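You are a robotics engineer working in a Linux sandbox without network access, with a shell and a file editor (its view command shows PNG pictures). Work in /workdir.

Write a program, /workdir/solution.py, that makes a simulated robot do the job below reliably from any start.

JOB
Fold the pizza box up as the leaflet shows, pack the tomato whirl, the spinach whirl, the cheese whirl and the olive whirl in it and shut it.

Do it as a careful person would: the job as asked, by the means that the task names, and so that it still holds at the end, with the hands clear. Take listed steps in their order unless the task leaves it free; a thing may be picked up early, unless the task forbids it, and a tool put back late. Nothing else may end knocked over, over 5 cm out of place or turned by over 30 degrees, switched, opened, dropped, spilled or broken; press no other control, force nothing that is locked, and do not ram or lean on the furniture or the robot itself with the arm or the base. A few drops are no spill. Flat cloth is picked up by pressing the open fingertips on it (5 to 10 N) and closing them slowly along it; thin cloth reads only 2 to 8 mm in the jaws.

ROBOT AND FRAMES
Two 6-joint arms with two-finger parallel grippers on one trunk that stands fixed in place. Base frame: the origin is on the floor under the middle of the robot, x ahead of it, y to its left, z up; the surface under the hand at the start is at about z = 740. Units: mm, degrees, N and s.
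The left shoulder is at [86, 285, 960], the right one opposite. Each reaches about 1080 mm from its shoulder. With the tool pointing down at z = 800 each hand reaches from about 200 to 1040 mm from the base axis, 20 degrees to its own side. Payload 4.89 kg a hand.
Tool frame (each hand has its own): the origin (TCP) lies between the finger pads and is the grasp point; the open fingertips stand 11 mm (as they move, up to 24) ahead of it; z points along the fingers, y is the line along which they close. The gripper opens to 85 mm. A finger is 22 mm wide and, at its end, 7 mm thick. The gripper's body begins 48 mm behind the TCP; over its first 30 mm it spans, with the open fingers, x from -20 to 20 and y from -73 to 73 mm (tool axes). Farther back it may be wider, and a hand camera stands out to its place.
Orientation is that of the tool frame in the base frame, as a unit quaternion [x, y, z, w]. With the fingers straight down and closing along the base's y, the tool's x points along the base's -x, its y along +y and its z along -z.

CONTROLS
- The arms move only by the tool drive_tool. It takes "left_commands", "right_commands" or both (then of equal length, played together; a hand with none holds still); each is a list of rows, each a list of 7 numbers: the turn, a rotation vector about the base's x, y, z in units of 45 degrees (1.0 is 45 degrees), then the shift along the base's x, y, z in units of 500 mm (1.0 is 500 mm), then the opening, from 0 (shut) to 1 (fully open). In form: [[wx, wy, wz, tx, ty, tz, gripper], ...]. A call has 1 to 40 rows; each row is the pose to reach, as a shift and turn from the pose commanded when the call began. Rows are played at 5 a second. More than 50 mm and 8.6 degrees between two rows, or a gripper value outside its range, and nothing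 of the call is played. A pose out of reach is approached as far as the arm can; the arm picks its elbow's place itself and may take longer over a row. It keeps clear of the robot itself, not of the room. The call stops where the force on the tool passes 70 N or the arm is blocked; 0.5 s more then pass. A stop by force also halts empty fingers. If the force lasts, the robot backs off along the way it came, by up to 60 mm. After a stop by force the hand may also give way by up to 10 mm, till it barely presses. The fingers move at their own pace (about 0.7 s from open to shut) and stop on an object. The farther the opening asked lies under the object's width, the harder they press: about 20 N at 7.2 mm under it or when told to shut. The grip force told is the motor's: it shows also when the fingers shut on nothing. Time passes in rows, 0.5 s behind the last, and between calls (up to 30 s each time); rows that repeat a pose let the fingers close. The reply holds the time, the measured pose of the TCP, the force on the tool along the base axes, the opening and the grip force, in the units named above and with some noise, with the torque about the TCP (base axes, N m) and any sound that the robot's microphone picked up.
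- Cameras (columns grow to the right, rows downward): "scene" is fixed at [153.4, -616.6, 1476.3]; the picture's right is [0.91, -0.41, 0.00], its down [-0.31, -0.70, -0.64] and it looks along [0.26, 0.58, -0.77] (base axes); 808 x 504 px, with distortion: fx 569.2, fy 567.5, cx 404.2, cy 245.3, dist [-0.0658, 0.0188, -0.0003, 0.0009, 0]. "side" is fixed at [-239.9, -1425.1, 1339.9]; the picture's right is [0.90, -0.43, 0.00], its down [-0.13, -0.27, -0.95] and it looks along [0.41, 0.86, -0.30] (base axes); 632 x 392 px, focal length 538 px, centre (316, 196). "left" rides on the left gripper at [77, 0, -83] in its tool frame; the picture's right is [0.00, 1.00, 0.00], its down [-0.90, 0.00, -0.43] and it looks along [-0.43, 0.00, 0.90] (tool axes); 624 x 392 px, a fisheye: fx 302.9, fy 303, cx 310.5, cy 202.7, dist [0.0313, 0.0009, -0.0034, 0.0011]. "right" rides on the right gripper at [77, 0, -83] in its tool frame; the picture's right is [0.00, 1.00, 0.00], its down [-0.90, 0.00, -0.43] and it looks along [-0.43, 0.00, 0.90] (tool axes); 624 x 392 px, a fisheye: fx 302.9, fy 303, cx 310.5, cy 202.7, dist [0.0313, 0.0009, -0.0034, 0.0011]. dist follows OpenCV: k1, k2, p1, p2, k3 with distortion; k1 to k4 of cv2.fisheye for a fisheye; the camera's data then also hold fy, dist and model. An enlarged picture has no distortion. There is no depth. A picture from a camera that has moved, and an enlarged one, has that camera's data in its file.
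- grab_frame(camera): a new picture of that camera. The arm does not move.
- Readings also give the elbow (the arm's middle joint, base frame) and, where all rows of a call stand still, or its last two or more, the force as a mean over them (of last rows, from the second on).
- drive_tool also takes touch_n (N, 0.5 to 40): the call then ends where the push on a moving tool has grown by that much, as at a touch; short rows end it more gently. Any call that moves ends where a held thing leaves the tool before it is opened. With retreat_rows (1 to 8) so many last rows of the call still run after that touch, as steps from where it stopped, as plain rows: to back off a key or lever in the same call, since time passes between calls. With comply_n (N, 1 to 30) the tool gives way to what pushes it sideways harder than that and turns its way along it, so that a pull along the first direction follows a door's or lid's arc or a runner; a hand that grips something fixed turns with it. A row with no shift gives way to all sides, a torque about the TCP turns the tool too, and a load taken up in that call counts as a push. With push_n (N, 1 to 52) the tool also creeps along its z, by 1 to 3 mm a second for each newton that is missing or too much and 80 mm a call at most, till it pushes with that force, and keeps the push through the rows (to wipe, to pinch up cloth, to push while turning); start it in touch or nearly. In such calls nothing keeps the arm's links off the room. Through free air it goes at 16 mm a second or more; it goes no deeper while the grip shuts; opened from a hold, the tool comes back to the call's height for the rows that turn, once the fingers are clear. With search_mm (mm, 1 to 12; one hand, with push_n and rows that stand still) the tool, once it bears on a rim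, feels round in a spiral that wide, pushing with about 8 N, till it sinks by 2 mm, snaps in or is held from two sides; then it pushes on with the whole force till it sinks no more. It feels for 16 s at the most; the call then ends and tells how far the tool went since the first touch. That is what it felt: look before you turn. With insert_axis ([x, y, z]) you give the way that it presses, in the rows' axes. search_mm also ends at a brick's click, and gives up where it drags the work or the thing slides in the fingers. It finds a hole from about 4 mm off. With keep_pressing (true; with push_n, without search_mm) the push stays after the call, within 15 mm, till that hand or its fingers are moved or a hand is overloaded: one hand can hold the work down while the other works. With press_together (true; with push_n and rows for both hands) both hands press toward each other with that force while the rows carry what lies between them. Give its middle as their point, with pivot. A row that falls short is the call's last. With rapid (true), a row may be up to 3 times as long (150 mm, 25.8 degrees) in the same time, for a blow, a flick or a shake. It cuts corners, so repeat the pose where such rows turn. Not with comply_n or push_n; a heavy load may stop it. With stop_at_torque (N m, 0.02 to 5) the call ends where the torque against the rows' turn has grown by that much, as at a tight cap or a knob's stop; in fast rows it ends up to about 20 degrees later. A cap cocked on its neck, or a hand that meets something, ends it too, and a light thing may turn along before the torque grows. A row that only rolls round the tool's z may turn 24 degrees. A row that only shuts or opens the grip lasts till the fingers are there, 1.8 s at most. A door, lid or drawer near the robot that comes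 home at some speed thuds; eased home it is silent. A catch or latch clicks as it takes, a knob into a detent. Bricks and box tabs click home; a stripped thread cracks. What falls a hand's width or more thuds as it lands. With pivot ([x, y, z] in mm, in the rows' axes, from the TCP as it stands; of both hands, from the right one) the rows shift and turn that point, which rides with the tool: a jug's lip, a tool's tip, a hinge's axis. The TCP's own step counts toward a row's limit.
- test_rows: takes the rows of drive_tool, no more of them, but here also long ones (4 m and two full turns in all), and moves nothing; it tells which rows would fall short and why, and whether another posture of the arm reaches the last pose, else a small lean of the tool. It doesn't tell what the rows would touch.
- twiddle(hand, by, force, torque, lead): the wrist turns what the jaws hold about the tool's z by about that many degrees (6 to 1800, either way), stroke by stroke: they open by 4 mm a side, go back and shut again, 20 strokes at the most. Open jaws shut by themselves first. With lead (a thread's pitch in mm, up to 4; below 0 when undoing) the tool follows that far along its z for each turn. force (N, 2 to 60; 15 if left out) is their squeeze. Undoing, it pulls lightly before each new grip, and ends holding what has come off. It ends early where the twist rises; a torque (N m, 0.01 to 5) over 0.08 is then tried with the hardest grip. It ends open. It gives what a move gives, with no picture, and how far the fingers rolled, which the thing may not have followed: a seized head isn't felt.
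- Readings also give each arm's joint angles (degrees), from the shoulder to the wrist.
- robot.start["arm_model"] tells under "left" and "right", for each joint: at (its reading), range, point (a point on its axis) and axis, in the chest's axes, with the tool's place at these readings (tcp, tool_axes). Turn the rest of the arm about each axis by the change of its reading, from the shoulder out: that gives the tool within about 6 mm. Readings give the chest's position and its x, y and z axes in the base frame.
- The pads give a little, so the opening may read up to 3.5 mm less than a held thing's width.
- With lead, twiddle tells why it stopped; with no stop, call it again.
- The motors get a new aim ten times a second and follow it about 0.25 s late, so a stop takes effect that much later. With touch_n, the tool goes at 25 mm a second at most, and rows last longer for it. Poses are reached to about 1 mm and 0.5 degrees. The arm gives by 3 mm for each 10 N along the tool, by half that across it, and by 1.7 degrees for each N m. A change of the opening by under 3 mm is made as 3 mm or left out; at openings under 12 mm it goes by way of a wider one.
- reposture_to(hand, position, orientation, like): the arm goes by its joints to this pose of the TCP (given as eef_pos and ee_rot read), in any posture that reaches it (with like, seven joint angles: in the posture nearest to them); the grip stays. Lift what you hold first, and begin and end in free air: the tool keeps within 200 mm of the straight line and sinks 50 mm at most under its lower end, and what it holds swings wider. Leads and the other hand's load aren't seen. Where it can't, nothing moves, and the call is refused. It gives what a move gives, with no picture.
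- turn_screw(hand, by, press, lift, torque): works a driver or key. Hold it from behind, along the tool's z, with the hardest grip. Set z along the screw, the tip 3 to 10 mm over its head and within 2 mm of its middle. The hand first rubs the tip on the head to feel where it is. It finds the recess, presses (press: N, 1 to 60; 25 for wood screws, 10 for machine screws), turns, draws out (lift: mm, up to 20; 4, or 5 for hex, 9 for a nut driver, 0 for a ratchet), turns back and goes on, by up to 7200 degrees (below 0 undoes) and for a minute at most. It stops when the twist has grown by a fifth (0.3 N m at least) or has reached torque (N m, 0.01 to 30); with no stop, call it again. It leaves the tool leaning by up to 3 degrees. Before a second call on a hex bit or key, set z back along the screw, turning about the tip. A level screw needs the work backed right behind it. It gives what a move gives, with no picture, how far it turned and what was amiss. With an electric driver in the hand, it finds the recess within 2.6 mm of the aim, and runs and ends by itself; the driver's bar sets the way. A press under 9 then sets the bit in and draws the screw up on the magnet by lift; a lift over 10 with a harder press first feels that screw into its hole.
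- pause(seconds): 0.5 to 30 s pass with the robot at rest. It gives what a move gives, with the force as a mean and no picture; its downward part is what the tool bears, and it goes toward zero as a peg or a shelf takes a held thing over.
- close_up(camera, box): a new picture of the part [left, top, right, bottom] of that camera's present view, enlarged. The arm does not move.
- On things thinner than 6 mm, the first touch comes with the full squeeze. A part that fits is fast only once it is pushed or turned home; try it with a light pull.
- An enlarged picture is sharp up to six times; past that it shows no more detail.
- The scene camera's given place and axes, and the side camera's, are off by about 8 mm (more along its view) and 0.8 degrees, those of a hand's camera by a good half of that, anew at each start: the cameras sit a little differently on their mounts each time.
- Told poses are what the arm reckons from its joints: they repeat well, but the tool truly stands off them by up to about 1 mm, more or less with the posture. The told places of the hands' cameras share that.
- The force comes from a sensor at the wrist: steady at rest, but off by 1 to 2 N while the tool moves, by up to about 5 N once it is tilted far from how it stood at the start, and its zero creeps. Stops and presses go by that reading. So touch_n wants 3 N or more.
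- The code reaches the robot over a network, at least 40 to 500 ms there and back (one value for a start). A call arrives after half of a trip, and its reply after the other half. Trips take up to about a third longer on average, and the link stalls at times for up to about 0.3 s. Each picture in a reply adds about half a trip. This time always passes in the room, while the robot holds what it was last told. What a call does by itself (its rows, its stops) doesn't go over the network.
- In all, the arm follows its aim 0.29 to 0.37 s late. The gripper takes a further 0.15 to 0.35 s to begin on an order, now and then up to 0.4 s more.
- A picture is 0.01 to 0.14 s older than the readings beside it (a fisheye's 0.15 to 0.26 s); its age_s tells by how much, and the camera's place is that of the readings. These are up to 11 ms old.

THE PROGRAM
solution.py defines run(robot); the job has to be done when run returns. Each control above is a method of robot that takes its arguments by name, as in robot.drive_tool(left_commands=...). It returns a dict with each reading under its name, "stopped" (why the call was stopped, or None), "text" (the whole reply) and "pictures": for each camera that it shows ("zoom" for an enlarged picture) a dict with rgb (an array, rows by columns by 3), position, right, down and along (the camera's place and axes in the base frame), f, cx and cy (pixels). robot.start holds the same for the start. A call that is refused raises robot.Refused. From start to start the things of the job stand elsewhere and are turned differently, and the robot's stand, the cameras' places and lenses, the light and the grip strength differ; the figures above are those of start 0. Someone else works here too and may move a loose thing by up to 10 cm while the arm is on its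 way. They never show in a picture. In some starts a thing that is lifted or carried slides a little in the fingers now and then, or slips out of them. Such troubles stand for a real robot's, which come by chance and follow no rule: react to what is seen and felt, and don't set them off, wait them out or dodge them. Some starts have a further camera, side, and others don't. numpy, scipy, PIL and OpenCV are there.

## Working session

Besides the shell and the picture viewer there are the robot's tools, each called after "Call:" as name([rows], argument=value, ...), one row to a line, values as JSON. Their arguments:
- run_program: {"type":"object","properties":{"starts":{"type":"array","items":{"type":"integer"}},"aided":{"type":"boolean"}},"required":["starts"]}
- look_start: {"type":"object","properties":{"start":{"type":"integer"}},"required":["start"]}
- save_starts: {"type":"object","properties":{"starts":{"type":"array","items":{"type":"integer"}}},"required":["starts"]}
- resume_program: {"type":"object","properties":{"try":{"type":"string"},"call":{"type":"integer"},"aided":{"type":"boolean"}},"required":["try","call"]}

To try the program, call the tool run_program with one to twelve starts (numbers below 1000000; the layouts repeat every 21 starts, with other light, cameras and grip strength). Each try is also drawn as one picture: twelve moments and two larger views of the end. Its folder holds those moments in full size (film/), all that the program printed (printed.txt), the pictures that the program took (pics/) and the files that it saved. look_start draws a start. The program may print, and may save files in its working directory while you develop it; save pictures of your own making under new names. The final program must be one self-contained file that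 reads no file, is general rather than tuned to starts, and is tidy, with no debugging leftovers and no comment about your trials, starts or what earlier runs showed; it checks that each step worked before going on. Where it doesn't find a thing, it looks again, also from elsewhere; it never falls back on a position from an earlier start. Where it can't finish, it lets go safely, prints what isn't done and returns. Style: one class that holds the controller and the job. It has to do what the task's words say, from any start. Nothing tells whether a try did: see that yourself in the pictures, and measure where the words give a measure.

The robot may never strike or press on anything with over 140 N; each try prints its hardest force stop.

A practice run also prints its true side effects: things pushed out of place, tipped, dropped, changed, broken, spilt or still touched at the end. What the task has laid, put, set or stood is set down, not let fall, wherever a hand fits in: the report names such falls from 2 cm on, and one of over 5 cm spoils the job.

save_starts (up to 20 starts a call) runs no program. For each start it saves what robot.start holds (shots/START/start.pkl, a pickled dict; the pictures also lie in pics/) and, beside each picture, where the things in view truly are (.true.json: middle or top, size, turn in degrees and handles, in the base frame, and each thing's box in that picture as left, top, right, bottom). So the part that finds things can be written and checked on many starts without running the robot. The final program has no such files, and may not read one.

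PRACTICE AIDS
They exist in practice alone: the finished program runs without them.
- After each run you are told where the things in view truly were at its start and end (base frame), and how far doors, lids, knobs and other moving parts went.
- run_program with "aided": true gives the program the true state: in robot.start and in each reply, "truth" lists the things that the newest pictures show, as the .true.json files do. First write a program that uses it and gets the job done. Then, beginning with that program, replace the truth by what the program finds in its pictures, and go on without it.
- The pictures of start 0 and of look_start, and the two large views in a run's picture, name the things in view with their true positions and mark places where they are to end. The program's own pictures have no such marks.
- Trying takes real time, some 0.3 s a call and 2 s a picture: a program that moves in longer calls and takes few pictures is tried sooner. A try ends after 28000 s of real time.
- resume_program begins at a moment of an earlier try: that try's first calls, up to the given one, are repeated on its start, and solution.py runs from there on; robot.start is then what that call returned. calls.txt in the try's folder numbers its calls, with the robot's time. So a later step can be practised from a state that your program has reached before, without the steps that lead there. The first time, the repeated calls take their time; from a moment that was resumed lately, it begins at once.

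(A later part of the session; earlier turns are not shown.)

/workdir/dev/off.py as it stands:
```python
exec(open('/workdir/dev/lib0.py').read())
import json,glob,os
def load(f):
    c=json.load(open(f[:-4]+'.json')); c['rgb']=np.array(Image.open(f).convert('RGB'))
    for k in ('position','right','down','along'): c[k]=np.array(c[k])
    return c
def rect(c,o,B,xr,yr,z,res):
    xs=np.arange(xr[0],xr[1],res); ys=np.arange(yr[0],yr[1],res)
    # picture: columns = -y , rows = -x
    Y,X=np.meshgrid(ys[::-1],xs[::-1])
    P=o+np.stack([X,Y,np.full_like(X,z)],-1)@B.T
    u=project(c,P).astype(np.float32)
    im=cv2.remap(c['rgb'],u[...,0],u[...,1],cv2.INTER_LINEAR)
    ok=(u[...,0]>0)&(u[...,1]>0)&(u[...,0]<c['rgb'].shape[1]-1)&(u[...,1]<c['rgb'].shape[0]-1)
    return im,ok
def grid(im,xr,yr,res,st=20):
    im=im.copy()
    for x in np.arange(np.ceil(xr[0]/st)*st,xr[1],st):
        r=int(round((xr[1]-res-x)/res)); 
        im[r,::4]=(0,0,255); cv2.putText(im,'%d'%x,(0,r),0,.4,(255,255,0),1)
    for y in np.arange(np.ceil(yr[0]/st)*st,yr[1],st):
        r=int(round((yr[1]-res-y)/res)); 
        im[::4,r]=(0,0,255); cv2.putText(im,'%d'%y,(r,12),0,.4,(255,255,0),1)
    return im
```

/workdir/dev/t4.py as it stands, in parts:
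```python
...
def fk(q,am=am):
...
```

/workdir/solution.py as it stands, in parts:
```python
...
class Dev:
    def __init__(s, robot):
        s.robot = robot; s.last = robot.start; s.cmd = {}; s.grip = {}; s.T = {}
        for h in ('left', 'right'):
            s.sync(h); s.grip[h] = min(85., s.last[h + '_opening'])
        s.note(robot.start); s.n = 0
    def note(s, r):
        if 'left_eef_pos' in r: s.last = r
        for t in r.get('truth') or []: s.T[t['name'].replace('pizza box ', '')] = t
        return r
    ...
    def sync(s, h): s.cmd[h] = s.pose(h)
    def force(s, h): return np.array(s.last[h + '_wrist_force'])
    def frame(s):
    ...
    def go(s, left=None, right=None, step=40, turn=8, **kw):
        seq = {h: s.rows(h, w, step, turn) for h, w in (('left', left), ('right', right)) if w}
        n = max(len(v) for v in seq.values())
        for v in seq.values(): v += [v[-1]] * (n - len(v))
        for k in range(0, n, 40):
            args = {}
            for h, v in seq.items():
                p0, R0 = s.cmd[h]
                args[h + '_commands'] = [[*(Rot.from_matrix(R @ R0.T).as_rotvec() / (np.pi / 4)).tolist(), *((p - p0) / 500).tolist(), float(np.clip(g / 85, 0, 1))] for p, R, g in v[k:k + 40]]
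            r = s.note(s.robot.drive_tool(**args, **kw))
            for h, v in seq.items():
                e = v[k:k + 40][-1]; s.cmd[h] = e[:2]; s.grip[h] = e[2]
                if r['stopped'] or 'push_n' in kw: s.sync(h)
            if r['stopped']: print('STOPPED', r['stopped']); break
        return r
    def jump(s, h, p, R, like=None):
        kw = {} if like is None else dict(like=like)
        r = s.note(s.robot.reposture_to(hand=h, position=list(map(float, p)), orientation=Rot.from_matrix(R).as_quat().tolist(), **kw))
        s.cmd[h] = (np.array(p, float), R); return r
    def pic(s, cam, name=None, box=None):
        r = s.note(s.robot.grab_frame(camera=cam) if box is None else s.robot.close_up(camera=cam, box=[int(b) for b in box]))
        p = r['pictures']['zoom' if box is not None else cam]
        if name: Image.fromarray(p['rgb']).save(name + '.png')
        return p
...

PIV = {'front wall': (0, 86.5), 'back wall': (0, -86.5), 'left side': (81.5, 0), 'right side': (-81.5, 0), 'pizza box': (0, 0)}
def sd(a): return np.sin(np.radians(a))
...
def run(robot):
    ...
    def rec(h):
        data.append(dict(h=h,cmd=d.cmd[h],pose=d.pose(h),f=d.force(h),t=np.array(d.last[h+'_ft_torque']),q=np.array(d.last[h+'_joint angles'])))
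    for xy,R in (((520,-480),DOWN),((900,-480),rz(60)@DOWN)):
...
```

```bash
cd /workdir && python3 dev/t4.py | head -40
```

```text
[0.48 0.39 0.48] dx [-0.2  0.1  0.2] [ 0.   -0.11  0.11] F [ 0.  -0.4  0.7] 
    tau [-0.17 -0.31 -0.27  0.08  0.05 -0.01] dq [-0.02 -0.06  0.11  0.15 -0.05 -0.14]
[-0.13  0.21 -0.41] dx [0.  0.  4.2] [ 0.   -0.11  0.11] F [-2.4  0.9 10.7] 
    tau [ 0.28 -4.19 -1.46  0.4   0.06 -0.01] dq [-0.03 -0.67 -0.   -0.57 -0.05 -0.14]
[ 0.11  0.   -0.77] dx [ 0.   0.1 10.1] [-0.11 -0.11  0.11] F [-5.4  2.6 26.9] 
    tau [  0.87 -10.54  -3.81   1.01   0.09  -0.  ] dq [ 0.04 -1.58 -0.11 -1.54  0.06 -0.07]
[ 0.22 -0.19 -1.05] dx [-3.6  0.  10.1] [-0.11  0.11  0.11] F [-16.    1.2  28.9] 
    tau [-0.4  -9.71  0.95 -1.    1.41 -0.01] dq [-0.11 -1.84  0.3  -1.6   0.15 -0.22]
[ 0.23 -0.06 -0.37] dx [ 5.8 -0.1 10.2] [-0.11 -1.15  0.11] F [12.4  2.3 22.7] 
    tau [  1.8  -12.16 -12.55   4.89  -1.92   0.01] dq [ 0.1  -1.22 -0.31 -0.44 -0.37 -0.01]
[-0.16  0.5  -0.55] dx [ 1.2 -4.8 10. ] [-0.92 -0.23  0.11] F [ -3.7 -11.8  24.1] 
    tau [ -5.61 -10.97  -7.57   2.74   3.27  -0.05] dq [-0.1  -1.36 -0.23 -1.02  0.75 -0.22]
[ 0.53 -0.25 -0.19] dx [ 1.1  4.5 10. ] [ 0.57 -0.23  0.  ] F [-0.6 14.9 26.5] 
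    tau [  6.76 -10.14  -3.18   0.68  -3.55   0.08] dq [ 0.25 -1.57 -0.18 -1.77 -0.62  0.25]
[-0.08 -0.15 -0.78] dx [ 1.2 -0.2 10. ] [-0.11 -0.11  0.  ] F [-3.   1.9 26. ] 
    tau [  0.65 -10.69  -5.07   1.57  -0.01   0.05] dq [ 0.07 -1.46 -0.3  -1.61  0.06  0.07]
[-0.12  0.32 -0.19] dx [0.1 0.3 0.1] [ 0.   -0.11  0.11] F [0.4 0.  0. ] 
    tau [ 0.02 -0.   -0.15  0.02  0.01  0.  ] dq [ 0.01 -0.02  0.07  0.15 -0.05 -0.1 ]
[ 0.2  -0.99  0.07] dx [0.  0.6 0. ] [-0.16  0.04  0.1 ] F [-0.2 -0.3 -0.1] 
    tau [-0.23  0.1   0.09 -0.04  0.05 -0.03] dq [ 0.09  0.01 -0.03 -0.02  0.16 -0.01]
[ 0.99 -0.57  0.58] dx [-0.3  0.5  4.2] [-0.06  0.1   0.1 ] F [-2.5 -0.1  7.4] 
    tau [-0.2  -5.55 -2.3   0.02  0.1  -0.03] dq [ 0.05 -0.29 -0.11 -0.48  0.08 -0.05]
[ 0.49 -0.43 -1.5 ] dx [-0.4  0.5 10.2] [-0.1  -0.06  0.1 ] F [-6.3  0.6 18.2] 
    tau [  0.15 -13.71  -5.64   0.11   0.16  -0.02] dq [ 0.05 -0.8   0.03 -0.69  0.08 -0.05]
[ 0.85 -1.09 -0.72] dx [-0.8  0.  10.3] [-0.06  0.1   0.26] F [-10.7   1.1  18.3] 
    tau [  0.33 -13.05  -4.05  -0.93   0.29  -0.05] dq [ 0.01 -0.77 -0.08 -0.94  0.08 -0.25]
[ 0.16  0.15 -0.46] dx [ 4.6  0.  10.3] [-0.41 -0.9   0.1 ] F [ 8.9  0.2 15.1] 
    tau [  0.73 -14.37 -10.55   3.76  -0.53  -0.03] dq [ 0.13 -0.48 -0.39  0.1   0.19  0.02]
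[ 0.49  0.67 -0.21] dx [ 0.4 -4.1 10.1] [-0.5  -0.29  0.  ] F [-5.7 -8.1 17.8] 
    tau [ -7.11 -14.02  -6.62   0.84   2.23  -0.03] dq [-0.15 -0.75  0.03 -0.33  0.42 -0.15]
[ 0.14 -0.48 -0.79] dx [ 0.8  4.1 10.3] [ 0.27 -0.24  0.1 ] F [-3.4 10.1 18. ] 
    tau [  8.19 -13.77  -5.91   0.34  -2.19   0.09] dq [ 0.19 -0.75 -0.06 -0.64 -0.32  0.09]
[ 0.41 -0.88 -0.97] dx [ 0.8 -0.8 10.2] [-0.18 -0.37  0.  ] F [-3.8  0.1 17.5] 
    tau [ -0.18 -13.74  -6.45   0.77   0.27   0.03] dq [-0.01 -0.77  0.06 -0.31  0.09 -0.02]
[ 0.18 -0.37  0.26] dx [ 0.  -0.2  0. ] [ 0.06 -0.1   0.1 ] F [-0.1 -0.4 -0.3] 
    tau [-0.34  0.22  0.11  0.    0.06  0.  ] dq [-0.04 -0.05  0.13  0.16 -0.08 -0.14]
[ 0.03  0.09  0.02 -0.16  0.18  2.4 ]
[ 0.  0. -1.] [ 60. 420.   0.]
[0. 1. 0.] [ 59.96 282.01   0.  ]
[0. 1. 0.] [ 60.01 413.01 424.96]
```

```bash
cd /workdir && cat > dev/t5.py <<'E'
exec(open('/workdir/dev/t4.py').read().split("A=[];b=[]")[0])
from scipy.optimize import nnls
rows=[];y=[]
for d in D:
    P,R,J=fk(d['q'])
    dx=np.r_[d['pose'][0]-d['cmd'][0],Rot.from_matrix(d['pose'][1]@d['cmd'][1].T).as_rotvec()]
    w=np.r_[d['f'],d['t']*1000]; z=R[:,2]; F=d['f']
    cols=[np.r_[z*(z@F),0,0,0],np.r_[F-z*(z@F),0,0,0],np.r_[0,0,0,d['t']]]
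    for i in range(6): cols.append(J[:,i]*(J[:,i]@w)/1000)
    S=np.array([1,1,1,200,200,200])
    rows.append(np.array(cols).T*S[:,None]); y.append(dx*S)
A=np.concatenate(rows);b=np.concatenate(y)
x,r=nnls(A,b); np.set_printoptions(precision=5); print(x,r); np.set_printoptions(precision=2); print((A@x-b).reshape(-1,6))
M=np.zeros((9,5));M[0,0]=M[1,1]=M[2,2]=1;M[3:6,3]=1;M[6:,4]=1
x,r=nnls(A@M,b); np.set_printoptions(precision=5); print(x,r)
E
python3 dev/t5.py
```

```text
[0.30187 0.18502 0.01843 0.00022 0.00041 0.      0.00229 0.00191 0.01052] 3.3154298501205353
[[ 0.25 -0.24  0.09  0.14  0.39 -0.35]
 [ 0.05 -0.06 -0.12 -0.24  0.15 -0.33]
 [ 0.28 -0.14  0.16 -0.25  0.16 -0.36]
 [ 0.59 -0.5   0.16 -0.19  0.32 -0.36]
 [ 0.17  0.    0.    0.14  0.42 -0.37]
 [-0.38 -0.25 -0.09  0.49 -0.18 -0.36]
 [ 0.63 -0.11 -0.    0.08 -0.1  -0.18]
 [-0.17 -0.08  0.15 -0.32 -0.24 -0.26]
 [-0.02 -0.31 -0.09 -0.08  0.69 -0.4 ]
 [-0.07 -0.71 -0.07  0.64 -0.15 -0.19]
 [ 0.27 -0.71 -0.07  0.39 -0.35 -0.19]
 [ 0.36 -0.7  -0.03  0.39 -0.3  -0.23]
 [-0.68  0.02 -0.53  0.28 -0.39 -0.59]
 [ 0.22 -0.32  0.01  0.85 -0.18 -0.14]
 [-0.24 -0.05  0.23  0.67 -0.08 -0.14]
 [ 0.17 -0.06 -0.11 -0.43 -0.23 -0.52]
 [-0.06  0.32 -0.07  0.02  0.33 -0.19]
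 [-0.05  0.04 -0.16 -0.11  0.22 -0.37]]
[0.32206 0.1866  0.01922 0.00028 0.00145] 3.917571724968562
```

```bash
cd /workdir
cat > dev/lib2.py <<'E'
import numpy as np, cv2, pickle, time
from collections import namedtuple
from scipy.spatial.transform import Rotation as Rot
from PIL import Image
np.set_printoptions(precision=1, suppress=True, linewidth=200)
def V(*a): return np.array(a, float)
def rot(axis, a): return Rot.from_rotvec(np.radians(a) * np.array(axis, float)).as_matrix()
def rx(a): return rot((1, 0, 0), a)
def ry(a): return rot((0, 1, 0), a)
def rz(a): return rot((0, 0, 1), a)
def sd(a): return np.sin(np.radians(a))
def cd(a): return np.cos(np.radians(a))
def rotvec(R): return Rot.from_matrix(R).as_rotvec()
DOWN = np.diag([-1., 1, -1])
TIP = 23.9
JOINTS = [0, 1, 3, 4, 5, 6]
JOINT_GIVE = V(.00022, .00041, .0001, .0022, .002, .008) / 1000
Way = namedtuple('Way', 'p R grip force at step')
HANDS = ('left', 'right')

def project(c, P):
    d = np.asarray(P, float) - c['position']
    x, y, z = d @ np.array(c['right']), d @ np.array(c['down']), d @ np.array(c['along'])
    k = c.get('dist'); fy = c.get('fy', c['f'])
    if c.get('model') == 'fisheye':
        r = np.hypot(x, y) + 1e-9; t = np.arctan2(r, z); t2 = t * t
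        td = t * (1 + t2 * (k[0] + t2 * (k[1] + t2 * (k[2] + t2 * k[3]))))
        a, b = x / r * td, y / r * td
    else:
        a, b = x / z, y / z
        if k is not None:
            r2 = a * a + b * b; m = 1 + r2 * (k[0] + r2 * (k[1] + r2 * k[4]))
            a, b = a * m + 2 * k[2] * a * b + k[3] * (r2 + 2 * a * a), b * m + k[2] * (r2 + 2 * b * b) + 2 * k[3] * a * b
    return np.stack([c['f'] * a + c['cx'], fy * b + c['cy']], -1)

ZERO = {
 'left': ([(0,0,-1),(0,1,0),(0,1,0),(0,-1,0),(1,0,0),(0,1,0)], [(60,420,0),(60,282,0),(60,413,425),(60,413,817),(60,286,817),(160,186,817)], (160,44,817), [[-1,0,0],[0,0,-1],[0,-1,0]]),
 'right': ([(0,0,1),(0,1,0),(0,1,0),(0,-1,0),(-1,0,0),(0,1,0)], [(60,-420,0),(60,-282,0),(60,-413,425),(60,-413,817),(60,-286,817),(160,-186,817)], (160,-44,817), [[-1,0,0],[0,0,1],[0,1,0]])}
def fk(h, q):
    axes, pts, tcp, R0 = ZERO[h]; R = np.eye(3); t = V(0, 0, 960); A = []; Q = []
    for a, p, qi in zip(axes, pts, q):
        a, p = V(*a), V(*p); A.append(R @ a); Q.append(R @ p + t)
        Ri = rot(a, qi); t = t + R @ (p - Ri @ p); R = R @ Ri
    P = R @ V(*tcp) + t; A = np.array(A); Q = np.array(Q)
    return P, R @ np.array(R0, float), np.vstack([np.cross(A, P - Q).T, A.T]), Q
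def ik(h, q, p, R, n=8):
    q = np.array(q, float)
    for _ in range(n):
        P, Rq, J, _ = fk(h, q); S = V(1, 1, 1, 200, 200, 200)
        e = np.r_[p - P, rotvec(R @ Rq.T)] * S; Js = J * S[:, None]
        if np.abs(e).max() < .5: break
        dq = np.degrees(np.linalg.solve(Js.T @ Js + 100 * np.eye(6), Js.T @ e)); q += dq * min(1, 25 / np.abs(dq).max())
    return q

PIV = {'front wall': (0, 86.5), 'back wall': (0, -86.5), 'left side': (81.5, 0), 'right side': (-81.5, 0), 'pizza box': (0, 0)}
class Dev:
    def __init__(s, robot):
        s.robot = robot; s.last = robot.start; s.cmd = {}; s.grip = {}; s.T = {}; s.truth = []; s.show = ['']; s.way = {}
        s.note(robot.start)
        for h in HANDS:
            s.sync(h); s.grip[h] = min(85., s.last[h + '_opening'])
            if s.grip[h] < 2: s.grip[h] = 0
    def note(s, r):
        if 'left_eef_pos' in r: s.last = r
        if r.get('truth'): s.truth = r['truth']
        for t in r.get('truth') or []: s.T[t['name'].replace('pizza box ', '')] = t
        return r
    def pose(s, h): return np.array(s.last[h + '_eef_pos'], float), Rot.from_quat(s.last[h + '_ee_rot']).as_matrix()
    def joints(s, h): return np.array(s.last[h + '_joint angles'])[JOINTS]
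    def sync(s, h): s.cmd[h] = s.pose(h)
    def force(s, h): return s.B.T @ np.array(s.last[h + '_wrist_force'])
    def W(s, p): return s.o + s.B @ np.array(p, float)
    def L(s, p): return s.B.T @ (np.array(p, float) - s.o)
    def true_frame(s):
        now = {t['name'].replace('pizza box ', ''): t for t in s.truth}
        a, b = [], []
        for n, q in PIV.items():
            if n in now: a.append(q); b.append(now[n].get('pivot', now[n]['centre'])[:2])
        if not a: print('no truths'); return s.o, s.yaw
        a, b = np.array(a, float), np.array(b, float); am, bm = a.mean(0), b.mean(0)
        H = (a - am).T @ (b - bm); yaw = np.degrees(np.arctan2(H[0, 1] - H[1, 0], H[0, 0] + H[1, 1]))
        if len(a) < 3: yaw = (s.T['pizza box']['yaw']) % 360 - 180
        return V(*(bm - rz(yaw)[:2, :2] @ am), 740), yaw
    def frame(s): s.o, s.yaw = s.true_frame(); s.B = rz(s.yaw)
    def tool(s, yaw, lx=0, ly=0):
        """Tool axes in the box frame: camera toward yaw; body leaning toward +X by lx, +Y by ly."""
        return ry(lx) @ rx(-ly) @ rz(yaw - 180) @ DOWN
    def P(s, p, R, at=(0, 0, TIP), grip=None, force=None, step=40):
        R = s.B @ R; at = V(*at)
        return Way(s.W(p) - R @ at, R, grip, None if force is None else s.B @ V(*force), at, step)
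    def aim(s, h, w):
        if w.force is None: return w.p, w.R
        J = fk(h, ik(h, s.joints(h), w.p, w.R))[2]; f = w.force; z = w.R[:, 2]; m = np.cross(w.R @ w.at, f)
        d = J @ (JOINT_GIVE * (J.T @ np.r_[f, m])) + np.r_[.185 * f + .115 * z * (z @ f), m * 1.84e-5]
        return w.p - d[:3], Rot.from_rotvec(-d[3:]).as_matrix() @ w.R
    def rows(s, ways, turn=8):
        n = max(map(len, ways.values())); seq = {h: [] for h in ways}
        cur = {h: (*s.cmd[h], s.grip[h]) for h in ways}
        for i in range(n):
            new = {}; k = 1
            for h, ws in ways.items():
                w = ws[min(i, len(ws) - 1)]; p, R = s.aim(h, w); new[h] = (p, R, cur[h][2] if w.grip is None else w.grip)
                k = max(k, np.linalg.norm(p - cur[h][0]) / w.step, np.degrees(np.linalg.norm(rotvec(R @ cur[h][1].T))) / turn)
            k = int(np.ceil(k - 1e-6))
            for h in ways:
                (p0, R0, _), (p1, R1, g) = cur[h], new[h]; rv = rotvec(R1 @ R0.T)
                seq[h] += [(p0 + (p1 - p0) * j / k, Rot.from_rotvec(rv * j / k).as_matrix() @ R0, g) for j in range(1, k + 1)]
            cur = new
        return seq
    def pack(s, seq):
        return {h + '_commands': [[*(rotvec(R @ s.cmd[h][1].T) / (np.pi / 4)).tolist(), *((p - s.cmd[h][0]) / 500).tolist(), float(np.clip(g / 85, 0, 1))] for p, R, g in v] for h, v in seq.items()}
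    def go(s, left=None, right=None, turn=8, **kw):
        ways = {h: w for h, w in (('left', left), ('right', right)) if w}
        seq = s.rows(ways, turn)
        for h in ways: s.way[h] = ways[h][-1]
        for k in range(0, len(next(iter(seq.values()))), 40):
            part = {h: v[k:k + 40] for h, v in seq.items()}
            r = s.note(s.robot.drive_tool(**s.pack(part), **kw))
            for h, v in part.items():
                s.cmd[h] = v[-1][:2]; s.grip[h] = v[-1][2]
                if r['stopped'] or 'push_n' in kw: s.sync(h)
            if r['stopped']: print('STOPPED', r['stopped']); break
            odd = [l for l in r['text'].split('\n') if l and ':' not in l[:22]]
            if odd: print('  >>', ' '.join(odd)[:300])
        return r
    def pic(s, cam, name=None, box=None):
        r = s.note(s.robot.grab_frame(camera=cam) if box is None else s.robot.close_up(camera=cam, box=[int(b) for b in box]))
        return r['pictures']['zoom' if box is not None else cam]
    def zoom(s, cam, p, size):
        c = s.robot.start['pictures'][cam] if cam in ('scene', 'side') and cam in s.robot.start.get('pictures', {}) else s.pic(cam)
        P = s.W(p); u = project(c, np.array([P]))[0]; w = size * c['f'] / np.linalg.norm(P - c['position']) / 2
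        H, Wd = c['rgb'].shape[:2]
        return s.pic(cam, None, [max(0, u[0] - w), max(0, u[1] - w * .63), min(Wd, u[0] + w), min(H, u[1] + w * .63)])
    def tip(s, h, at=None):
        p, R = s.pose(h); return s.L(p + R @ (V(*at) if at is not None else s.way[h].at if h in s.way else V(0, 0, TIP)))
    def log(s, *a, h=HANDS):
        o1, y1 = s.true_frame(); out = [*a]
        for k in (h,) if isinstance(h, str) else h: out += [k[0], s.tip(k), s.force(k)]
        ang = {t['name'][10:].replace('left ', 'L').replace('right ', 'R').replace(' ', ''): t['now'] for t in s.truth if abs(t.get('now', 0)) > .6}
        ang = {k: v for k, v in ang.items() if any(x in k for x in s.show)}
        print(*out, ' '.join('%s=%.0f' % kv for kv in sorted(ang.items())), 'box', s.L(o1)[:2], '%.1f' % (y1 - s.yaw), 't%.0f' % s.last['time_s'])
E
cat > dev/f1.py <<'E'

class Job(Dev):
    def side(s, h, o, sg, y, N=20, top=110):
        R = s.tool(-90 if h == 'right' else 90); Ro = s.tool(90 if h == 'right' else -90, -sg * 15, 15 if o == 'left' else -15)
        face = 5.5 * np.sign(R[0, 1] * -sg); at = (0, face, TIP)
        def Q(r, z, f=None, step=40): return s.P((sg * (81.5 + r), y, z), R, at, 0, None if f is None else (sg * f[0], 0, f[1]), step)
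        hp = (-sg * 35, -y)
        def H(z, fx=None, fz=0, step=40): return s.P((*hp, z), Ro, grip=0, force=None if fx is None else (-sg * fx, 0, fz), step=step)
        s.go(**{h: [Q(56, 90), Q(56, 8), Q(56, 0, (0, 3), 5)], o: [H(90), H(12), H(5.5, 0, 40, 8)]}); s.log('down')
        s.go(**{h: [Q(48.3, 0, (0, 3), 5), Q(48.3, 0, (N, 2), 4)], o: [H(5.5, 0, 40), H(5.5, N * .6, 40)]}); s.log('push')
        def A(a):
            m = 5.2 * min(1, a / 22)
            return Q(48.3 * cd(a) + 1.5 * sd(a), 1.5 + 48.3 * sd(a) - 1.5 * cd(a), (N * cd(a) + m * sd(a), N * sd(a) - m * cd(a)))
        for a0 in (0, 20, 40):
            s.go(**{h: [A(a) for a in range(a0 + 4, a0 + 21, 4)]}); s.log('arc', a0 + 20, h=h)
        s.go(**{h: [Q(36, 42), Q(48, 32), Q(56, 18), Q(56, 6)], o: [H(5.5, 2, 40)]}); s.log('free', h=h)
        s.go(**{h: [Q(48.3 * cd(a) + 6, 6 + 24 * (a - 35) / 55) for a in range(35, 91, 11)]}); s.log('up', h=h)
        for t in top:
            r = -35.5 * np.tan(np.radians(t - 90)) + 1.5 / cd(t - 90) + 6.5
            s.go(**{h: [Q(r, 30, (6.5, 1), 6)]}); s.log('over', t, h=h)
            s.go(**{h: [Q(25, 30, step=8)]}); s.log('free', h=h)
        s.go(**{h: [Q(25, 100)], o: [H(100)]})

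def run(robot):
    d = Job(robot); d.frame()
    d.go(left=[d.P((35, 60, 150), d.tool(90, 15, 15), grip=0)], right=[d.P((-140, -20, 150), d.tool(-90), grip=0)])
    print(d.last['text'])
    d.show = ['side']
    d.side('right', 'left', -1, -20, top=(100, 110)); d.frame()
    d.go(left=[d.P((140, 20, 120), d.tool(90))], right=[d.P((-35, -20, 120), d.tool(-90, -15, -15))])
    d.side('left', 'right', 1, 20, top=(110,))
    d.zoom('scene', (0, 0, 20), 400)
E
cat > mk.sh <<'E'
#!/bin/bash
cat /workdir/dev/lib2.py "$@" > /workdir/solution.py
E
./mk.sh dev/f1.py
```

```text
(no output)
```

Call:
run_program(starts=[5,1], aided=true)

```text
start 5: the program ran to its end; ended at 49 s after 25 calls; force stops 0; side effects: none; picture: runs/013_start5/film.png
truly, at the start (base frame, mm): pizza box middle [621.0, -59.0, 741.0], turned 176.0 degrees; tomato whirl middle [577.0, 349.0, 761.0], turned 125.0 degrees; pizza box inside top [621.0, -61.0, 743.0], turned 176.0 degrees; spinach whirl middle [626.0, 279.0, 761.0], turned -165.0 degrees; cheese whirl middle [651.0, 401.0, 761.0], turned -95.0 degrees; olive whirl middle [700.0, 330.0, 761.0], turned -25.0 degrees; cooling board middle [638.0, 340.0, 745.0], turned 125.0 degrees; pizza box right side middle [516.0, -52.0, 741.0], turned to 0.0 degrees (shut 90.0, open 0.0); pizza box right back ear middle [509.0, -162.0, 741.0], turned to 0.0 degrees (shut 90.0, open 0.0); pizza box back wall middle [614.0, -170.0, 741.0], turned to -0.0 degrees (shut 90.0, open 0.0); pizza box right front ear middle [524.0, 60.0, 741.0], turned to -0.0 degrees (shut 90.0, open 0.0); pizza box front wall middle [629.0, 51.0, 741.0], turned to -0.0 degrees (shut 90.0, open 0.0); pizza box wall top middle [631.0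, 78.0, 741.0], turned to -0.0 degrees (shut 90.0, open 0.0); pizza box left side middle [727.0, -67.0, 741.0], turned to 0.0 degrees (shut 90.0, open 0.0); pizza box inner wall middle [633.0, 105.0, 741.0], turned to 0.0 degrees (shut 90.0, open 0.0); pizza box left back ear middle [719.0, -177.0, 741.0], turned to 0.0 degrees (shut 90.0, open 0.0)
truly, at the end (base frame, mm): pizza box middle [620.0, -60.0, 741.0], turned 177.0 degrees; tomato whirl middle [577.0, 349.0, 761.0], turned 125.0 degrees; pizza box inside top [620.0, -62.0, 743.0], turned 177.0 degrees; spinach whirl middle [626.0, 279.0, 761.0], turned -165.0 degrees; cheese whirl middle [651.0, 401.0, 761.0], turned -95.0 degrees; olive whirl middle [700.0, 330.0, 761.0], turned -25.0 degrees; pizza box left side middle [715.0, -65.0, 762.0], turned to 55.9 degrees (shut 90.0, open 0.0); pizza box right side middle [525.0, -55.0, 761.0], turned to 55.1 degrees (shut 90.0, open 0.0); pizza box left front ear middle [721.0, 47.0, 761.0], turned to 0.0 degrees (shut 90.0, open 0.0); pizza box right back ear middle [519.0, -165.0, 761.0], turned to 0.0 degrees (shut 90.0, open 0.0); pizza box back wall middle [614.0, -170.0, 742.0], turned to 0.1 degrees (shut 90.0, open 0.0); pizza box left back ear middle [708.0, -175.0, 761.0], turned to 0.1 degrees (shut 90.0, open 0.0); pizza box right front ear middle [531.0, 58.0, 761.0], turned to -0.0 degrees (shut 90.0, open 0.0); pizza box front wall middle [626.0, 51.0, 742.0], turned to 0.0 degrees (shut 90.0, open 0.0); pizza box wall top middle [627.0, 78.0, 742.0], turned to -0.0 degrees (shut 90.0, open 0.0); pizza box inner wall middle [629.0, 105.0, 742.0], turned to -0.0 degrees (shut 90.0, open 0.0)
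truly, parts that move: pizza box right side turns from 90 (shut) to 0 (open) degrees: 0 at the start, 0 to 109.9 on the way, 55.1 at the end; pizza box right back ear turns from 90 (shut) to 0 (open) degrees: 0 at the start, 0 to 0 on the way, 0 at the end; pizza box back wall turns from 90 (shut) to 0 (open) degrees: -0 at the start, -0 to 0.3 on the way, 0.1 at the end; pizza box right front ear turns from 90 (shut) to 0 (open) degrees: -0 at the start, -0 to -0 on the way, -0 at the end; pizza box front wall turns from 90 (shut) to 0 (open) degrees: -0 at the start, -0 to -0 on the way, 0 at the end; pizza box wall top turns from 90 (shut) to 0 (open) degrees: -0 at the start, -0 to -0 on the way, -0 at the end; pizza box left side turns from 90 (shut) to 0 (open) degrees: 0 at the start, 0 to 112.2 on the way, 55.9 at the end; pizza box inner wall turns from 90 (shut) to 0 (open) degrees: 0 at the start, 0 to 0 on the way, -0 at the end
> right joints allow a turn about the tool's z of: [230.0, -110.0]
free r [-106.5  -19.9   29.4] [-0.1 -0.7 -0.3] Rside=69 box [0.8 0.1] -0.0 t21
  >> right joints allow a turn about the tool's z of: [230.0, -110.0]
over 110 r [-75.5 -19.9  28.8] [-4.6  1.1 -0.4] Rside=110 box [0.8 0.1] -0.0 t23
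  >> right joints allow a turn about the tool's z of: [230.0, -110.0]
free r [-106.4  -19.7   30.3] [-0.6  0.4 -0.1] Rside=69 box [0.8 0.1] -0.0 t25
  >> left joints allow a turn about the tool's z of: [100.0, -240.0] right joints allow a turn about the tool's z of: [230.0, -110.0]
  >> left joints allow a turn about the tool's z of: [100.0, -240.0] right joints allow a turn about the tool's z of: [240.0, -100.0]
  >> left joints allow a turn about the tool's z of: [100.0, -240.0] right joints allow a turn about the tool's z of: [240.0, -100.0]
down l [136.5  20.    0.5] [-0.  -0.8  2.9] r [-35.2 -20.1   4.9] [-0.5  2.1 45. ] Rside=55 box [0.2 0. ] 0.0 t31
  >> left joints allow a turn about the tool's z of: [100.0, -240.0] right joints allow a turn about the tool's z of: [240.0, -100.0]
push l [128.2  20.6   0.5] [20.9 -1.5  3.1] r [-35.2 -20.1   4.9] [-12.2   3.3  46. ] Rside=55 box [0.2 0. ] 0.0 t33
  >> left joints allow a turn about the tool's z of: [100.0, -240.0]
arc 20 l [125.3  20.7  15.7] [20.1 -0.6  1.3] Lside=19 Rside=55 box [-0.2 -0. ] 0.2 t35
  >> left joints allow a turn about the tool's z of: [100.0, -240.0]
arc 40 l [116.8  20.4  30.1] [16.8  1.1  7.7] Lside=40 Rside=55 box [-0.2 -0. ] 0.2 t37
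  >> left joints allow a turn about the tool's z of: [100.0, -240.0]
arc 60 l [104.4  20.6  40.9] [12.7 -0.  13.3] Lside=60 Rside=55 box [-0.2 -0. ] 0.2 t38
  >> left joints allow a turn about the tool's z of: [100.0, -240.0] right joints allow a turn about the tool's z of: [240.0, -100.0]
free l [137.4  20.4   6.6] [ 0.2 -0.4 -0.2] Lside=27 Rside=55 box [-0.2 -0. ] 0.2 t41
  >> left joints allow a turn about the tool's z of: [100.0, -240.0]
up l [88.2 20.5 29. ] [ 4.4  0.4 -3.5] Lside=93 Rside=55 box [-0.2 -0. ] 0.2 t43
  >> left joints allow a turn about the tool's z of: [100.0, -240.0]
over 110 l [75.  19.9 28.5] [ 4.7 -0.9 -0.5] Lside=112 Rside=55 box [-0.2 -0. ] 0.2 t45
  >> left joints allow a turn about the tool's z of: [100.0, -240.0]
free l [106.2  20.1  30.2] [ 0.6 -0.7  0.1] Lside=70 Rside=55 box [-0.2 -0. ] 0.2 t46
  >> left joints allow a turn about the tool's z of: [100.0, -240.0] right joints allow a turn about the tool's z of: [240.0, -100.0]

start 1: the program ran to its end; ended at 48 s after 25 calls; force stops 0; side effects: none; picture: runs/013_start1/film.png
truly, at the start (base frame, mm): pizza box middle [536.0, -57.0, 741.0], turned -174.0 degrees; tomato whirl middle [639.0, 231.0, 761.0], turned -93.0 degrees; pizza box inside top [536.0, -59.0, 743.0], turned -174.0 degrees; spinach whirl middle [643.0, 317.0, 761.0], turned -23.0 degrees; cheese whirl middle [549.0, 236.0, 761.0], turned 47.0 degrees; olive whirl middle [553.0, 322.0, 761.0], turned 117.0 degrees; pizza box back wall middle [548.0, -167.0, 741.0], turned to -0.0 degrees (shut 90.0, open 0.0); pizza box left side middle [641.0, -46.0, 741.0], turned to 0.0 degrees (shut 90.0, open 0.0); pizza box left back ear middle [653.0, -155.0, 741.0], turned to 0.0 degrees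 (shut 90.0, open 0.0); pizza box right side middle [431.0, -69.0, 741.0], turned to 0.0 degrees (shut 90.0, open 0.0); pizza box front wall middle [524.0, 53.0, 741.0], turned to -0.0 degrees (shut 90.0, open 0.0); pizza box right back ear middle [444.0, -178.0, 741.0], turned to 0.0 degrees (shut 90.0, open 0.0); pizza box wall top middle [521.0, 80.0, 741.0], turned to -0.0 degrees (shut 90.0, open 0.0); pizza box left front ear middle [629.0, 66.0, 741.0], turned to -0.0 degrees (shut 90.0, open 0.0); box leaflet middle [815.0, -86.0, 873.0], turned -79.0 degrees; pizza box right front ear middle [419.0, 43.0, 741.0], turned to -0.0 degrees (shut 90.0, open 0.0)
truly, at the end (base frame, mm): pizza box middle [536.0, -57.0, 741.0], turned -173.0 degrees; tomato whirl middle [639.0, 231.0, 761.0], turned -93.0 degrees; pizza box inside top [536.0, -59.0, 743.0], turned -173.0 degrees; spinach whirl middle [643.0, 317.0, 761.0], turned -23.0 degrees; cheese whirl middle [549.0, 236.0, 761.0], turned 47.0 degrees; olive whirl middle [553.0, 322.0, 761.0], turned 117.0 degrees; pizza box left side middle [630.0, -46.0, 761.0], turned to 55.6 degrees (shut 90.0, open 0.0); pizza box right side middle [440.0, -69.0, 761.0], turned to 53.7 degrees (shut 90.0, open 0.0); pizza box left front ear middle [616.0, 66.0, 761.0], turned to 0.0 degrees (shut 90.0, open 0.0); pizza box right back ear middle [454.0, -179.0, 761.0], turned to 0.0 degrees (shut 90.0, open 0.0); pizza box back wall middle [549.0, -167.0, 742.0], turned to 0.1 degrees (shut 90.0, open 0.0); pizza box left back ear middle [643.0, -155.0, 761.0], turned to 0.1 degrees (shut 90.0, open 0.0); box leaflet middle [815.0, -86.0, 873.0], turned -79.0 degrees; pizza box right front ear middle [427.0, 42.0, 761.0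], turned to -0.0 degrees (shut 90.0, open 0.0); pizza box front wall middle [522.0, 53.0, 742.0], turned to 0.0 degrees (shut 90.0, open 0.0); pizza box wall top middle [519.0, 80.0, 742.0], turned to -0.0 degrees (shut 90.0, open 0.0)
truly, parts that move: pizza box back wall turns from 90 (shut) to 0 (open) degrees: -0 at the start, -0 to 0.3 on the way, 0.1 at the end; pizza box left side turns from 90 (shut) to 0 (open) degrees: 0 at the start, 0 to 111.2 on the way, 55.6 at the end; pizza box left back ear turns from 90 (shut) to 0 (open) degrees: 0 at the start, 0 to 0.1 on the way, 0.1 at the end; pizza box right side turns from 90 (shut) to 0 (open) degrees: 0 at the start, 0 to 106.5 on the way, 53.7 at the end; pizza box front wall turns from 90 (shut) to 0 (open) degrees: -0 at the start, -0 to -0 on the way, 0 at the end; pizza box right back ear turns from 90 (shut) to 0 (open) degrees: 0 at the start, 0 to 0 on the way, 0 at the end; pizza box wall top turns from 90 (shut) to 0 (open) degrees: -0 at the start, -0 to -0 on the way, -0 at the end; pizza box left front ear turns from 90 (shut) to 0 (open) degrees: -0 at the start, -0 to -0 on the way, 0 at the end
-0.2] 0.2 t19
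  >> right joints allow a turn about the tool's z of: [240.0, -100.0]
free r [-106.9  -19.9   30.2] [-0.6  0.1 -0.5] Rside=67 box [ 1.8 -0.2] 0.2 t20
  >> right joints allow a turn about the tool's z of: [240.0, -100.0]
over 110 r [-76.7 -19.4  29.9] [-4.3  0.5 -1.3] Rside=106 box [ 1.8 -0.2] 0.2 t23
  >> right joints allow a turn about the tool's z of: [240.0, -100.0]
free r [-107.1  -20.2   29.9] [-0.4  0.4  0.1] Rside=67 box [ 1.8 -0.2] 0.2 t24
  >> left joints allow a turn about the tool's z of: [110.0, -230.0] right joints allow a turn about the tool's z of: [240.0, -100.0]
  >> left joints allow a turn about the tool's z of: [110.0, -230.0] right joints allow a turn about the tool's z of: [250.0, -90.0]
  >> left joints allow a turn about the tool's z of: [110.0, -230.0] right joints allow a turn about the tool's z of: [250.0, -90.0]
down l [136.6  20.1  -0.1] [-0.9  1.5  4.2] r [-36.3 -20.2   5. ] [ 0.6  2.  45. ] Rside=54 box [0. 0.] 0.0 t31
  >> left joints allow a turn about the tool's z of: [110.0, -230.0] right joints allow a turn about the tool's z of: [250.0, -90.0]
push l [127.9  19.7  -0.2] [18.1 -0.3  3.3] r [-36.3 -20.2   4.9] [-13.3   2.   46.5] Rside=54 box [0. 0.] 0.0 t33
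  >> left joints allow a turn about the tool's z of: [110.0, -230.0]
arc 20 l [124.9  19.7  14.9] [18.6 -0.3  0.7] Lside=19 Rside=54 box [0. 0.] 0.0 t35
  >> left joints allow a turn about the tool's z of: [110.0, -230.0]
arc 40 l [117.3  20.   28.5] [16.3 -1.1  5.9] Lside=38 Rside=54 box [0. 0.] 0.0 t37
  >> left joints allow a turn about the tool's z of: [110.0, -230.0]
arc 60 l [104.9  19.8  39.8] [12.4 -1.4 11.3] Lside=58 Rside=54 box [-0.2  0. ] 0.2 t39
  >> left joints allow a turn about the tool's z of: [110.0, -230.0] right joints allow a turn about the tool's z of: [250.0, -90.0]
free l [137.6  20.    6. ] [0.4 0.1 0.4] Lside=26 Rside=54 box [-0.2  0. ] 0.2 t40
  >> left joints allow a turn about the tool's z of: [120.0, -230.0]
up l [88.9 20.8 29. ] [ 5.1 -1.1 -1.9] Lside=91 Rside=54 box [-0.2  0. ] 0.2 t42
  >> left joints allow a turn about the tool's z of: [120.0, -230.0]
over 110 l [74.8 19.8 28.2] [ 4.7 -0.2 -0.4] Lside=111 Rside=54 box [-0.2  0. ] 0.2 t44
  >> left joints allow a turn about the tool's z of: [110.0, -230.0]
free l [106.7  20.1  29.7] [ 0.  -0.5 -0.3] Lside=69 Rside=54 box [-0.2  0. ] 0.2 t46
  >> left joints allow a turn about the tool's z of: [110.0, -230.0] right joints allow a turn about the tool's z of: [250.0, -90.0]
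```

```bash
cd /workdir; ls -la --time-style=full-iso runs/*13* runs/*14* | head -40
```

```text
runs/013_start1:
total 1264
drwxr-xr-x  4 agent agent    4096 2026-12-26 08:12:02.346329218 +0000 .
drwxr-xr-x 14 agent agent    4096 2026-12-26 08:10:09.142334302 +0000 ..
-rw-r--r--  1 agent agent     510 1970-01-01 00:00:00.000000000 +0000 calls.txt
drwxr-xr-x  2 agent agent    4096 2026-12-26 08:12:02.338329219 +0000 film
-rw-r--r--  1 agent agent 1249678 1970-01-01 00:00:00.000000000 +0000 film.png
drwxr-xr-x  2 agent agent    4096 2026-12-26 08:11:49.082615057 +0000 pics
-rw-r--r--  1 agent agent    4898 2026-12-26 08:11:47.294636024 +0000 printed.txt
-rw-r--r--  1 agent agent   10414 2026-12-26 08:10:09.149639708 +0000 solution.py

runs/013_start5:
total 1208
drwxr-xr-x  4 agent agent    4096 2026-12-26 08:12:07.042329007 +0000 .
drwxr-xr-x 14 agent agent    4096 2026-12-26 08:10:09.142334302 +0000 ..
-rw-r--r--  1 agent agent     511 1970-01-01 00:00:00.000000000 +0000 calls.txt
drwxr-xr-x  2 agent agent    4096 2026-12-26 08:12:07.034329008 +0000 film
-rw-r--r--  1 agent agent 1193015 1970-01-01 00:00:00.000000000 +0000 film.png
drwxr-xr-x  2 agent agent    4096 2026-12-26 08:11:55.142410250 +0000 pics
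-rw-r--r--  1 agent agent    4918 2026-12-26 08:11:52.709918300 +0000 printed.txt
-rw-r--r--  1 agent agent   10414 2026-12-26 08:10:08.713027882 +0000 solution.pyls: cannot access 'runs/*14*': No such file or directory
```

```bash
cd /workdir; grep -v '>>' runs/013_start5/printed.txt | cut -c1-250; sed -i "s/if l and ':' not in l\[:22\]\]/if l and ':' not in l[:22] and 'joints allow' not in l]/" dev/lib2.py; cat runs/013_start5/calls.txt | head -30
```

```text
time_s: 3.4
left_eef_pos: [666.1, 4.1, 912.3]
left_ee_rot: [0.706, 0.684, -0.184, -0.008]
left_wrist_force: [-0.2, -1.5, 0.0]
left_ft_torque: [0.25, -0.02, -0.06]
left_opening: 0.0
left_grip_force: 16.5
left_joint angles: [17.9, 40.9, 0.0, 67.5, 97.3, 71.8, -75.7]
left_elbow: [322.9, 328.0, 1280.9]
right_eef_pos: [480.8, -70.0, 913.4]
right_ee_rot: [-0.684, 0.73, 0.001, -0.002]
right_wrist_force: [0.0, 0.0, 0.0]
right_ft_torque: [0.01, 0.02, 0.03]
right_opening: 0.0
right_grip_force: 24.0
right_joint angles: [25.6, 14.2, 0.0, 109.2, 123.3, 90.0, -60.8]
right_elbow: [150.9, -369.1, 1372.0]
left joints allow a turn about the tool's z of: [100.0, -250.0]
right joints allow a turn about the tool's z of: [230.0, -110.0]
chest position: [0.0, -0.0, 960.0]
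chest axes: [[1.0, -0.0001, 0.0], [0.0001, 1.0, -0.0001], [0.0, 0.0001, 1.0]]
down l [33.5 20.5  5.4] [-2.3 -3.5 45.3] r [-138.6  -20.1    0.1] [-2.  -1.6  4.4]  box [0. 0.] 0.0 t7
push l [33.5 20.5  5.3] [ 9.1 -3.5 45.5] r [-128.1  -19.6    0.2] [-16.8  -0.4   3.2]  box [0. 0.] 0.0 t9
arc 20 r [-125.3  -19.9   15.2] [-15.7   0.3  -0.3] Rside=19 box [0.2 0. ] 0.0 t11
arc 40 r [-117.7  -19.8   29.3] [-15.    1.1   4.9] Rside=38 box [0.2 0. ] 0.0 t13
arc 60 r [-106.3  -20.    39.7] [-12.4   1.7   9.8] Rside=57 box [0.2 0. ] 0.0 t15
free r [-137.2  -19.7    5.8] [-0.3  0.2  0.1] Rside=25 box [0.2 0. ] 0.0 t16
up r [-88.9 -19.7  28.9] [-3.8  0.5 -3. ] Rside=90 box [0.8 0.1] -0.0 t18
over 100 r [-82.3 -19.8  28.9] [-4.6  0.3 -1.9] Rside=100 box [0.8 0.1] -0.0 t20
free r [-106.5  -19.9   29.4] [-0.1 -0.7 -0.3] Rside=69 box [0.8 0.1] -0.0 t21
over 110 r [-75.5 -19.9  28.8] [-4.6  1.1 -0.4] Rside=110 box [0.8 0.1] -0.0 t23
free r [-106.4  -19.7   30.3] [-0.6  0.4 -0.1] Rside=69 box [0.8 0.1] -0.0 t25
down l [136.5  20.    0.5] [-0.  -0.8  2.9] r [-35.2 -20.1   4.9] [-0.5  2.1 45. ] Rside=55 box [0.2 0. ] 0.0 t31
push l [128.2  20.6   0.5] [20.9 -1.5  3.1] r [-35.2 -20.1   4.9] [-12.2   3.3  46. ] Rside=55 box [0.2 0. ] 0.0 t33
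arc 20 l [125.3  20.7  15.7] [20.1 -0.6  1.3] Lside=19 Rside=55 box [-0.2 -0. ] 0.2 t35
arc 40 l [116.8  20.4  30.1] [16.8  1.1  7.7] Lside=40 Rside=55 box [-0.2 -0. ] 0.2 t37
arc 60 l [104.4  20.6  40.9] [12.7 -0.  13.3] Lside=60 Rside=55 box [-0.2 -0. ] 0.2 t38
free l [137.4  20.4   6.6] [ 0.2 -0.4 -0.2] Lside=27 Rside=55 box [-0.2 -0. ] 0.2 t41
up l [88.2 20.5 29. ] [ 4.4  0.4 -3.5] Lside=93 Rside=55 box [-0.2 -0. ] 0.2 t43
over 110 l [75.  19.9 28.5] [ 4.7 -0.9 -0.5] Lside=112 Rside=55 box [-0.2 -0. ] 0.2 t45
free l [106.2  20.1  30.2] [ 0.6 -0.7  0.1] Lside=70 Rside=55 box [-0.2 -0. ] 0.2 t46
1 3.4 s drive_tool
2 7.0 s drive_tool
3 9.0 s drive_tool
4 10.8 s drive_tool
5 12.7 s drive_tool
6 14.6 s drive_tool
7 16.3 s drive_tool
8 18.4 s drive_tool
9 19.7 s drive_tool
10 21.4 s drive_tool
11 23.4 s drive_tool
12 25.3 s drive_tool
13 27.0 s drive_tool
14 28.4 s drive_tool
15 30.9 s drive_tool
16 32.8 s drive_tool
17 34.7 s drive_tool
18 36.6 s drive_tool
19 38.5 s drive_tool
20 41.1 s drive_tool
21 43.2 s drive_tool
22 44.6 s drive_tool
23 46.5 s drive_tool
24 48.9 s drive_tool
25 49.1 s close_up
```

```bash
cd /workdir
cat > dev/f2.py <<'E'
HULL = np.array([(a * x, b * y, z) for x, y, z in ((11, 5.5, 0), (7, 12, -7)) for a in (1, -1) for b in (1, -1)], float)
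class Job(Dev):
    def on(s, c, n, R, push=0, gap=0, step=40):
        """Closed fingertips against a panel's point c, whose face looks along n."""
        return s.P(c + n * (gap + (HULL @ R.T @ -n).max()), R, grip=0, force=n * push if push else None, step=step)
    def side(s, h, o, sg, y, N=20, top=110):
        R = s.tool(-90 if h == 'right' else 90); Ro = s.tool(90 if h == 'right' else -90, -sg * 20, 15 if o == 'left' else -15)
        face = 5.5 * np.sign(R[0, 1] * -sg); at = (0, face, TIP)
        def Q(r, z, f=None, step=40): return s.P((sg * (81.5 + r), y, z), R, at, 0, None if f is None else (sg * f[0], 0, f[1]), step)
        hp = (-sg * 42, -y)
        def H(z, fx=None, fz=0, step=40): return s.P((*hp, z), Ro, grip=0, force=None if fx is None else (-sg * fx, 0, fz), step=step)
        def A(a):
            m = 5.2 * min(1, a / 22)
            return Q(48.3 * cd(a) + 1.5 * sd(a), 1.5 + 48.3 * sd(a) - 1.5 * cd(a), (N * cd(a) + m * sd(a), N * sd(a) - m * cd(a)))
        s.go(**{h: [Q(56, 90), Q(56, 8), Q(56, 0, (0, 3), 5), Q(48.3, 0, (0, 3), 5), Q(48.3, 0, (N, 2), 4)] + [A(a) for a in range(4, 61, 4)],
                o: [H(90), H(12), H(5.5, 0, 40, 8), H(5.5, 0, 40), H(5.5, N * .6, 40)]}); s.log('arc', h=h)
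        def F(a, push=5, gap=0):
            u, n = V(sg * cd(a), 0, sd(a)), V(sg * sd(a), 0, -cd(a))
            return s.on(V(sg * 81.5, y, 1.5) + u * np.interp(a, (90, 135), (30, 36)) + 1.5 * n, n, R, push, gap)
        def up(a0): return [Q(48.3 * cd(a) + 6, 6 + 24 * (a - 35) / 55) for a in range(a0, 91, 11)]
        s.go(**{h: [Q(36, 42), Q(48, 32), Q(56, 18), Q(56, 6)] + up(35), o: [H(5.5, 2, 40)]}); s.log('up', h=h)
        for t, w in top:
            s.go(**{h: [F(a) for a in np.linspace(95, t, int((t - 95) / 10) + 2)]}); s.log('over', t, h=h)
            if w: s.note(s.robot.pause(seconds=w)); s.log('held', w, h=h)
            s.go(**{h: [F(a, 2) for a in np.linspace(t, 90, int((t - 90) / 10) + 2)] + [Q(45, 25, step=8)]}); s.log('free', h=h)
            s.go(**{h: [Q(45, 15)] + up(57)})
        s.go(**{h: [Q(45, 25), Q(45, 100)], o: [H(100)]})
        s.note(s.robot.pause(seconds=10)); s.log('later', h=h)

def run(robot):
    d = Job(robot); d.frame(); d.show = ['side']
    d.go(left=[d.P((35, 60, 150), d.tool(90, 15, 15), grip=0)], right=[d.P((-140, -20, 150), d.tool(-90), grip=0)])
    d.side('right', 'left', -1, -35, top=((110, 10), (110, 0), (110, 0), (130, 0)) if d.o[0] > 600 else ((130, 0), (150, 0), (165, 0), (175, 0)))
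    d.zoom('scene', (0, 0, 20), 400)
E
./mk.sh dev/f2.py
```

```text
(no output)
```

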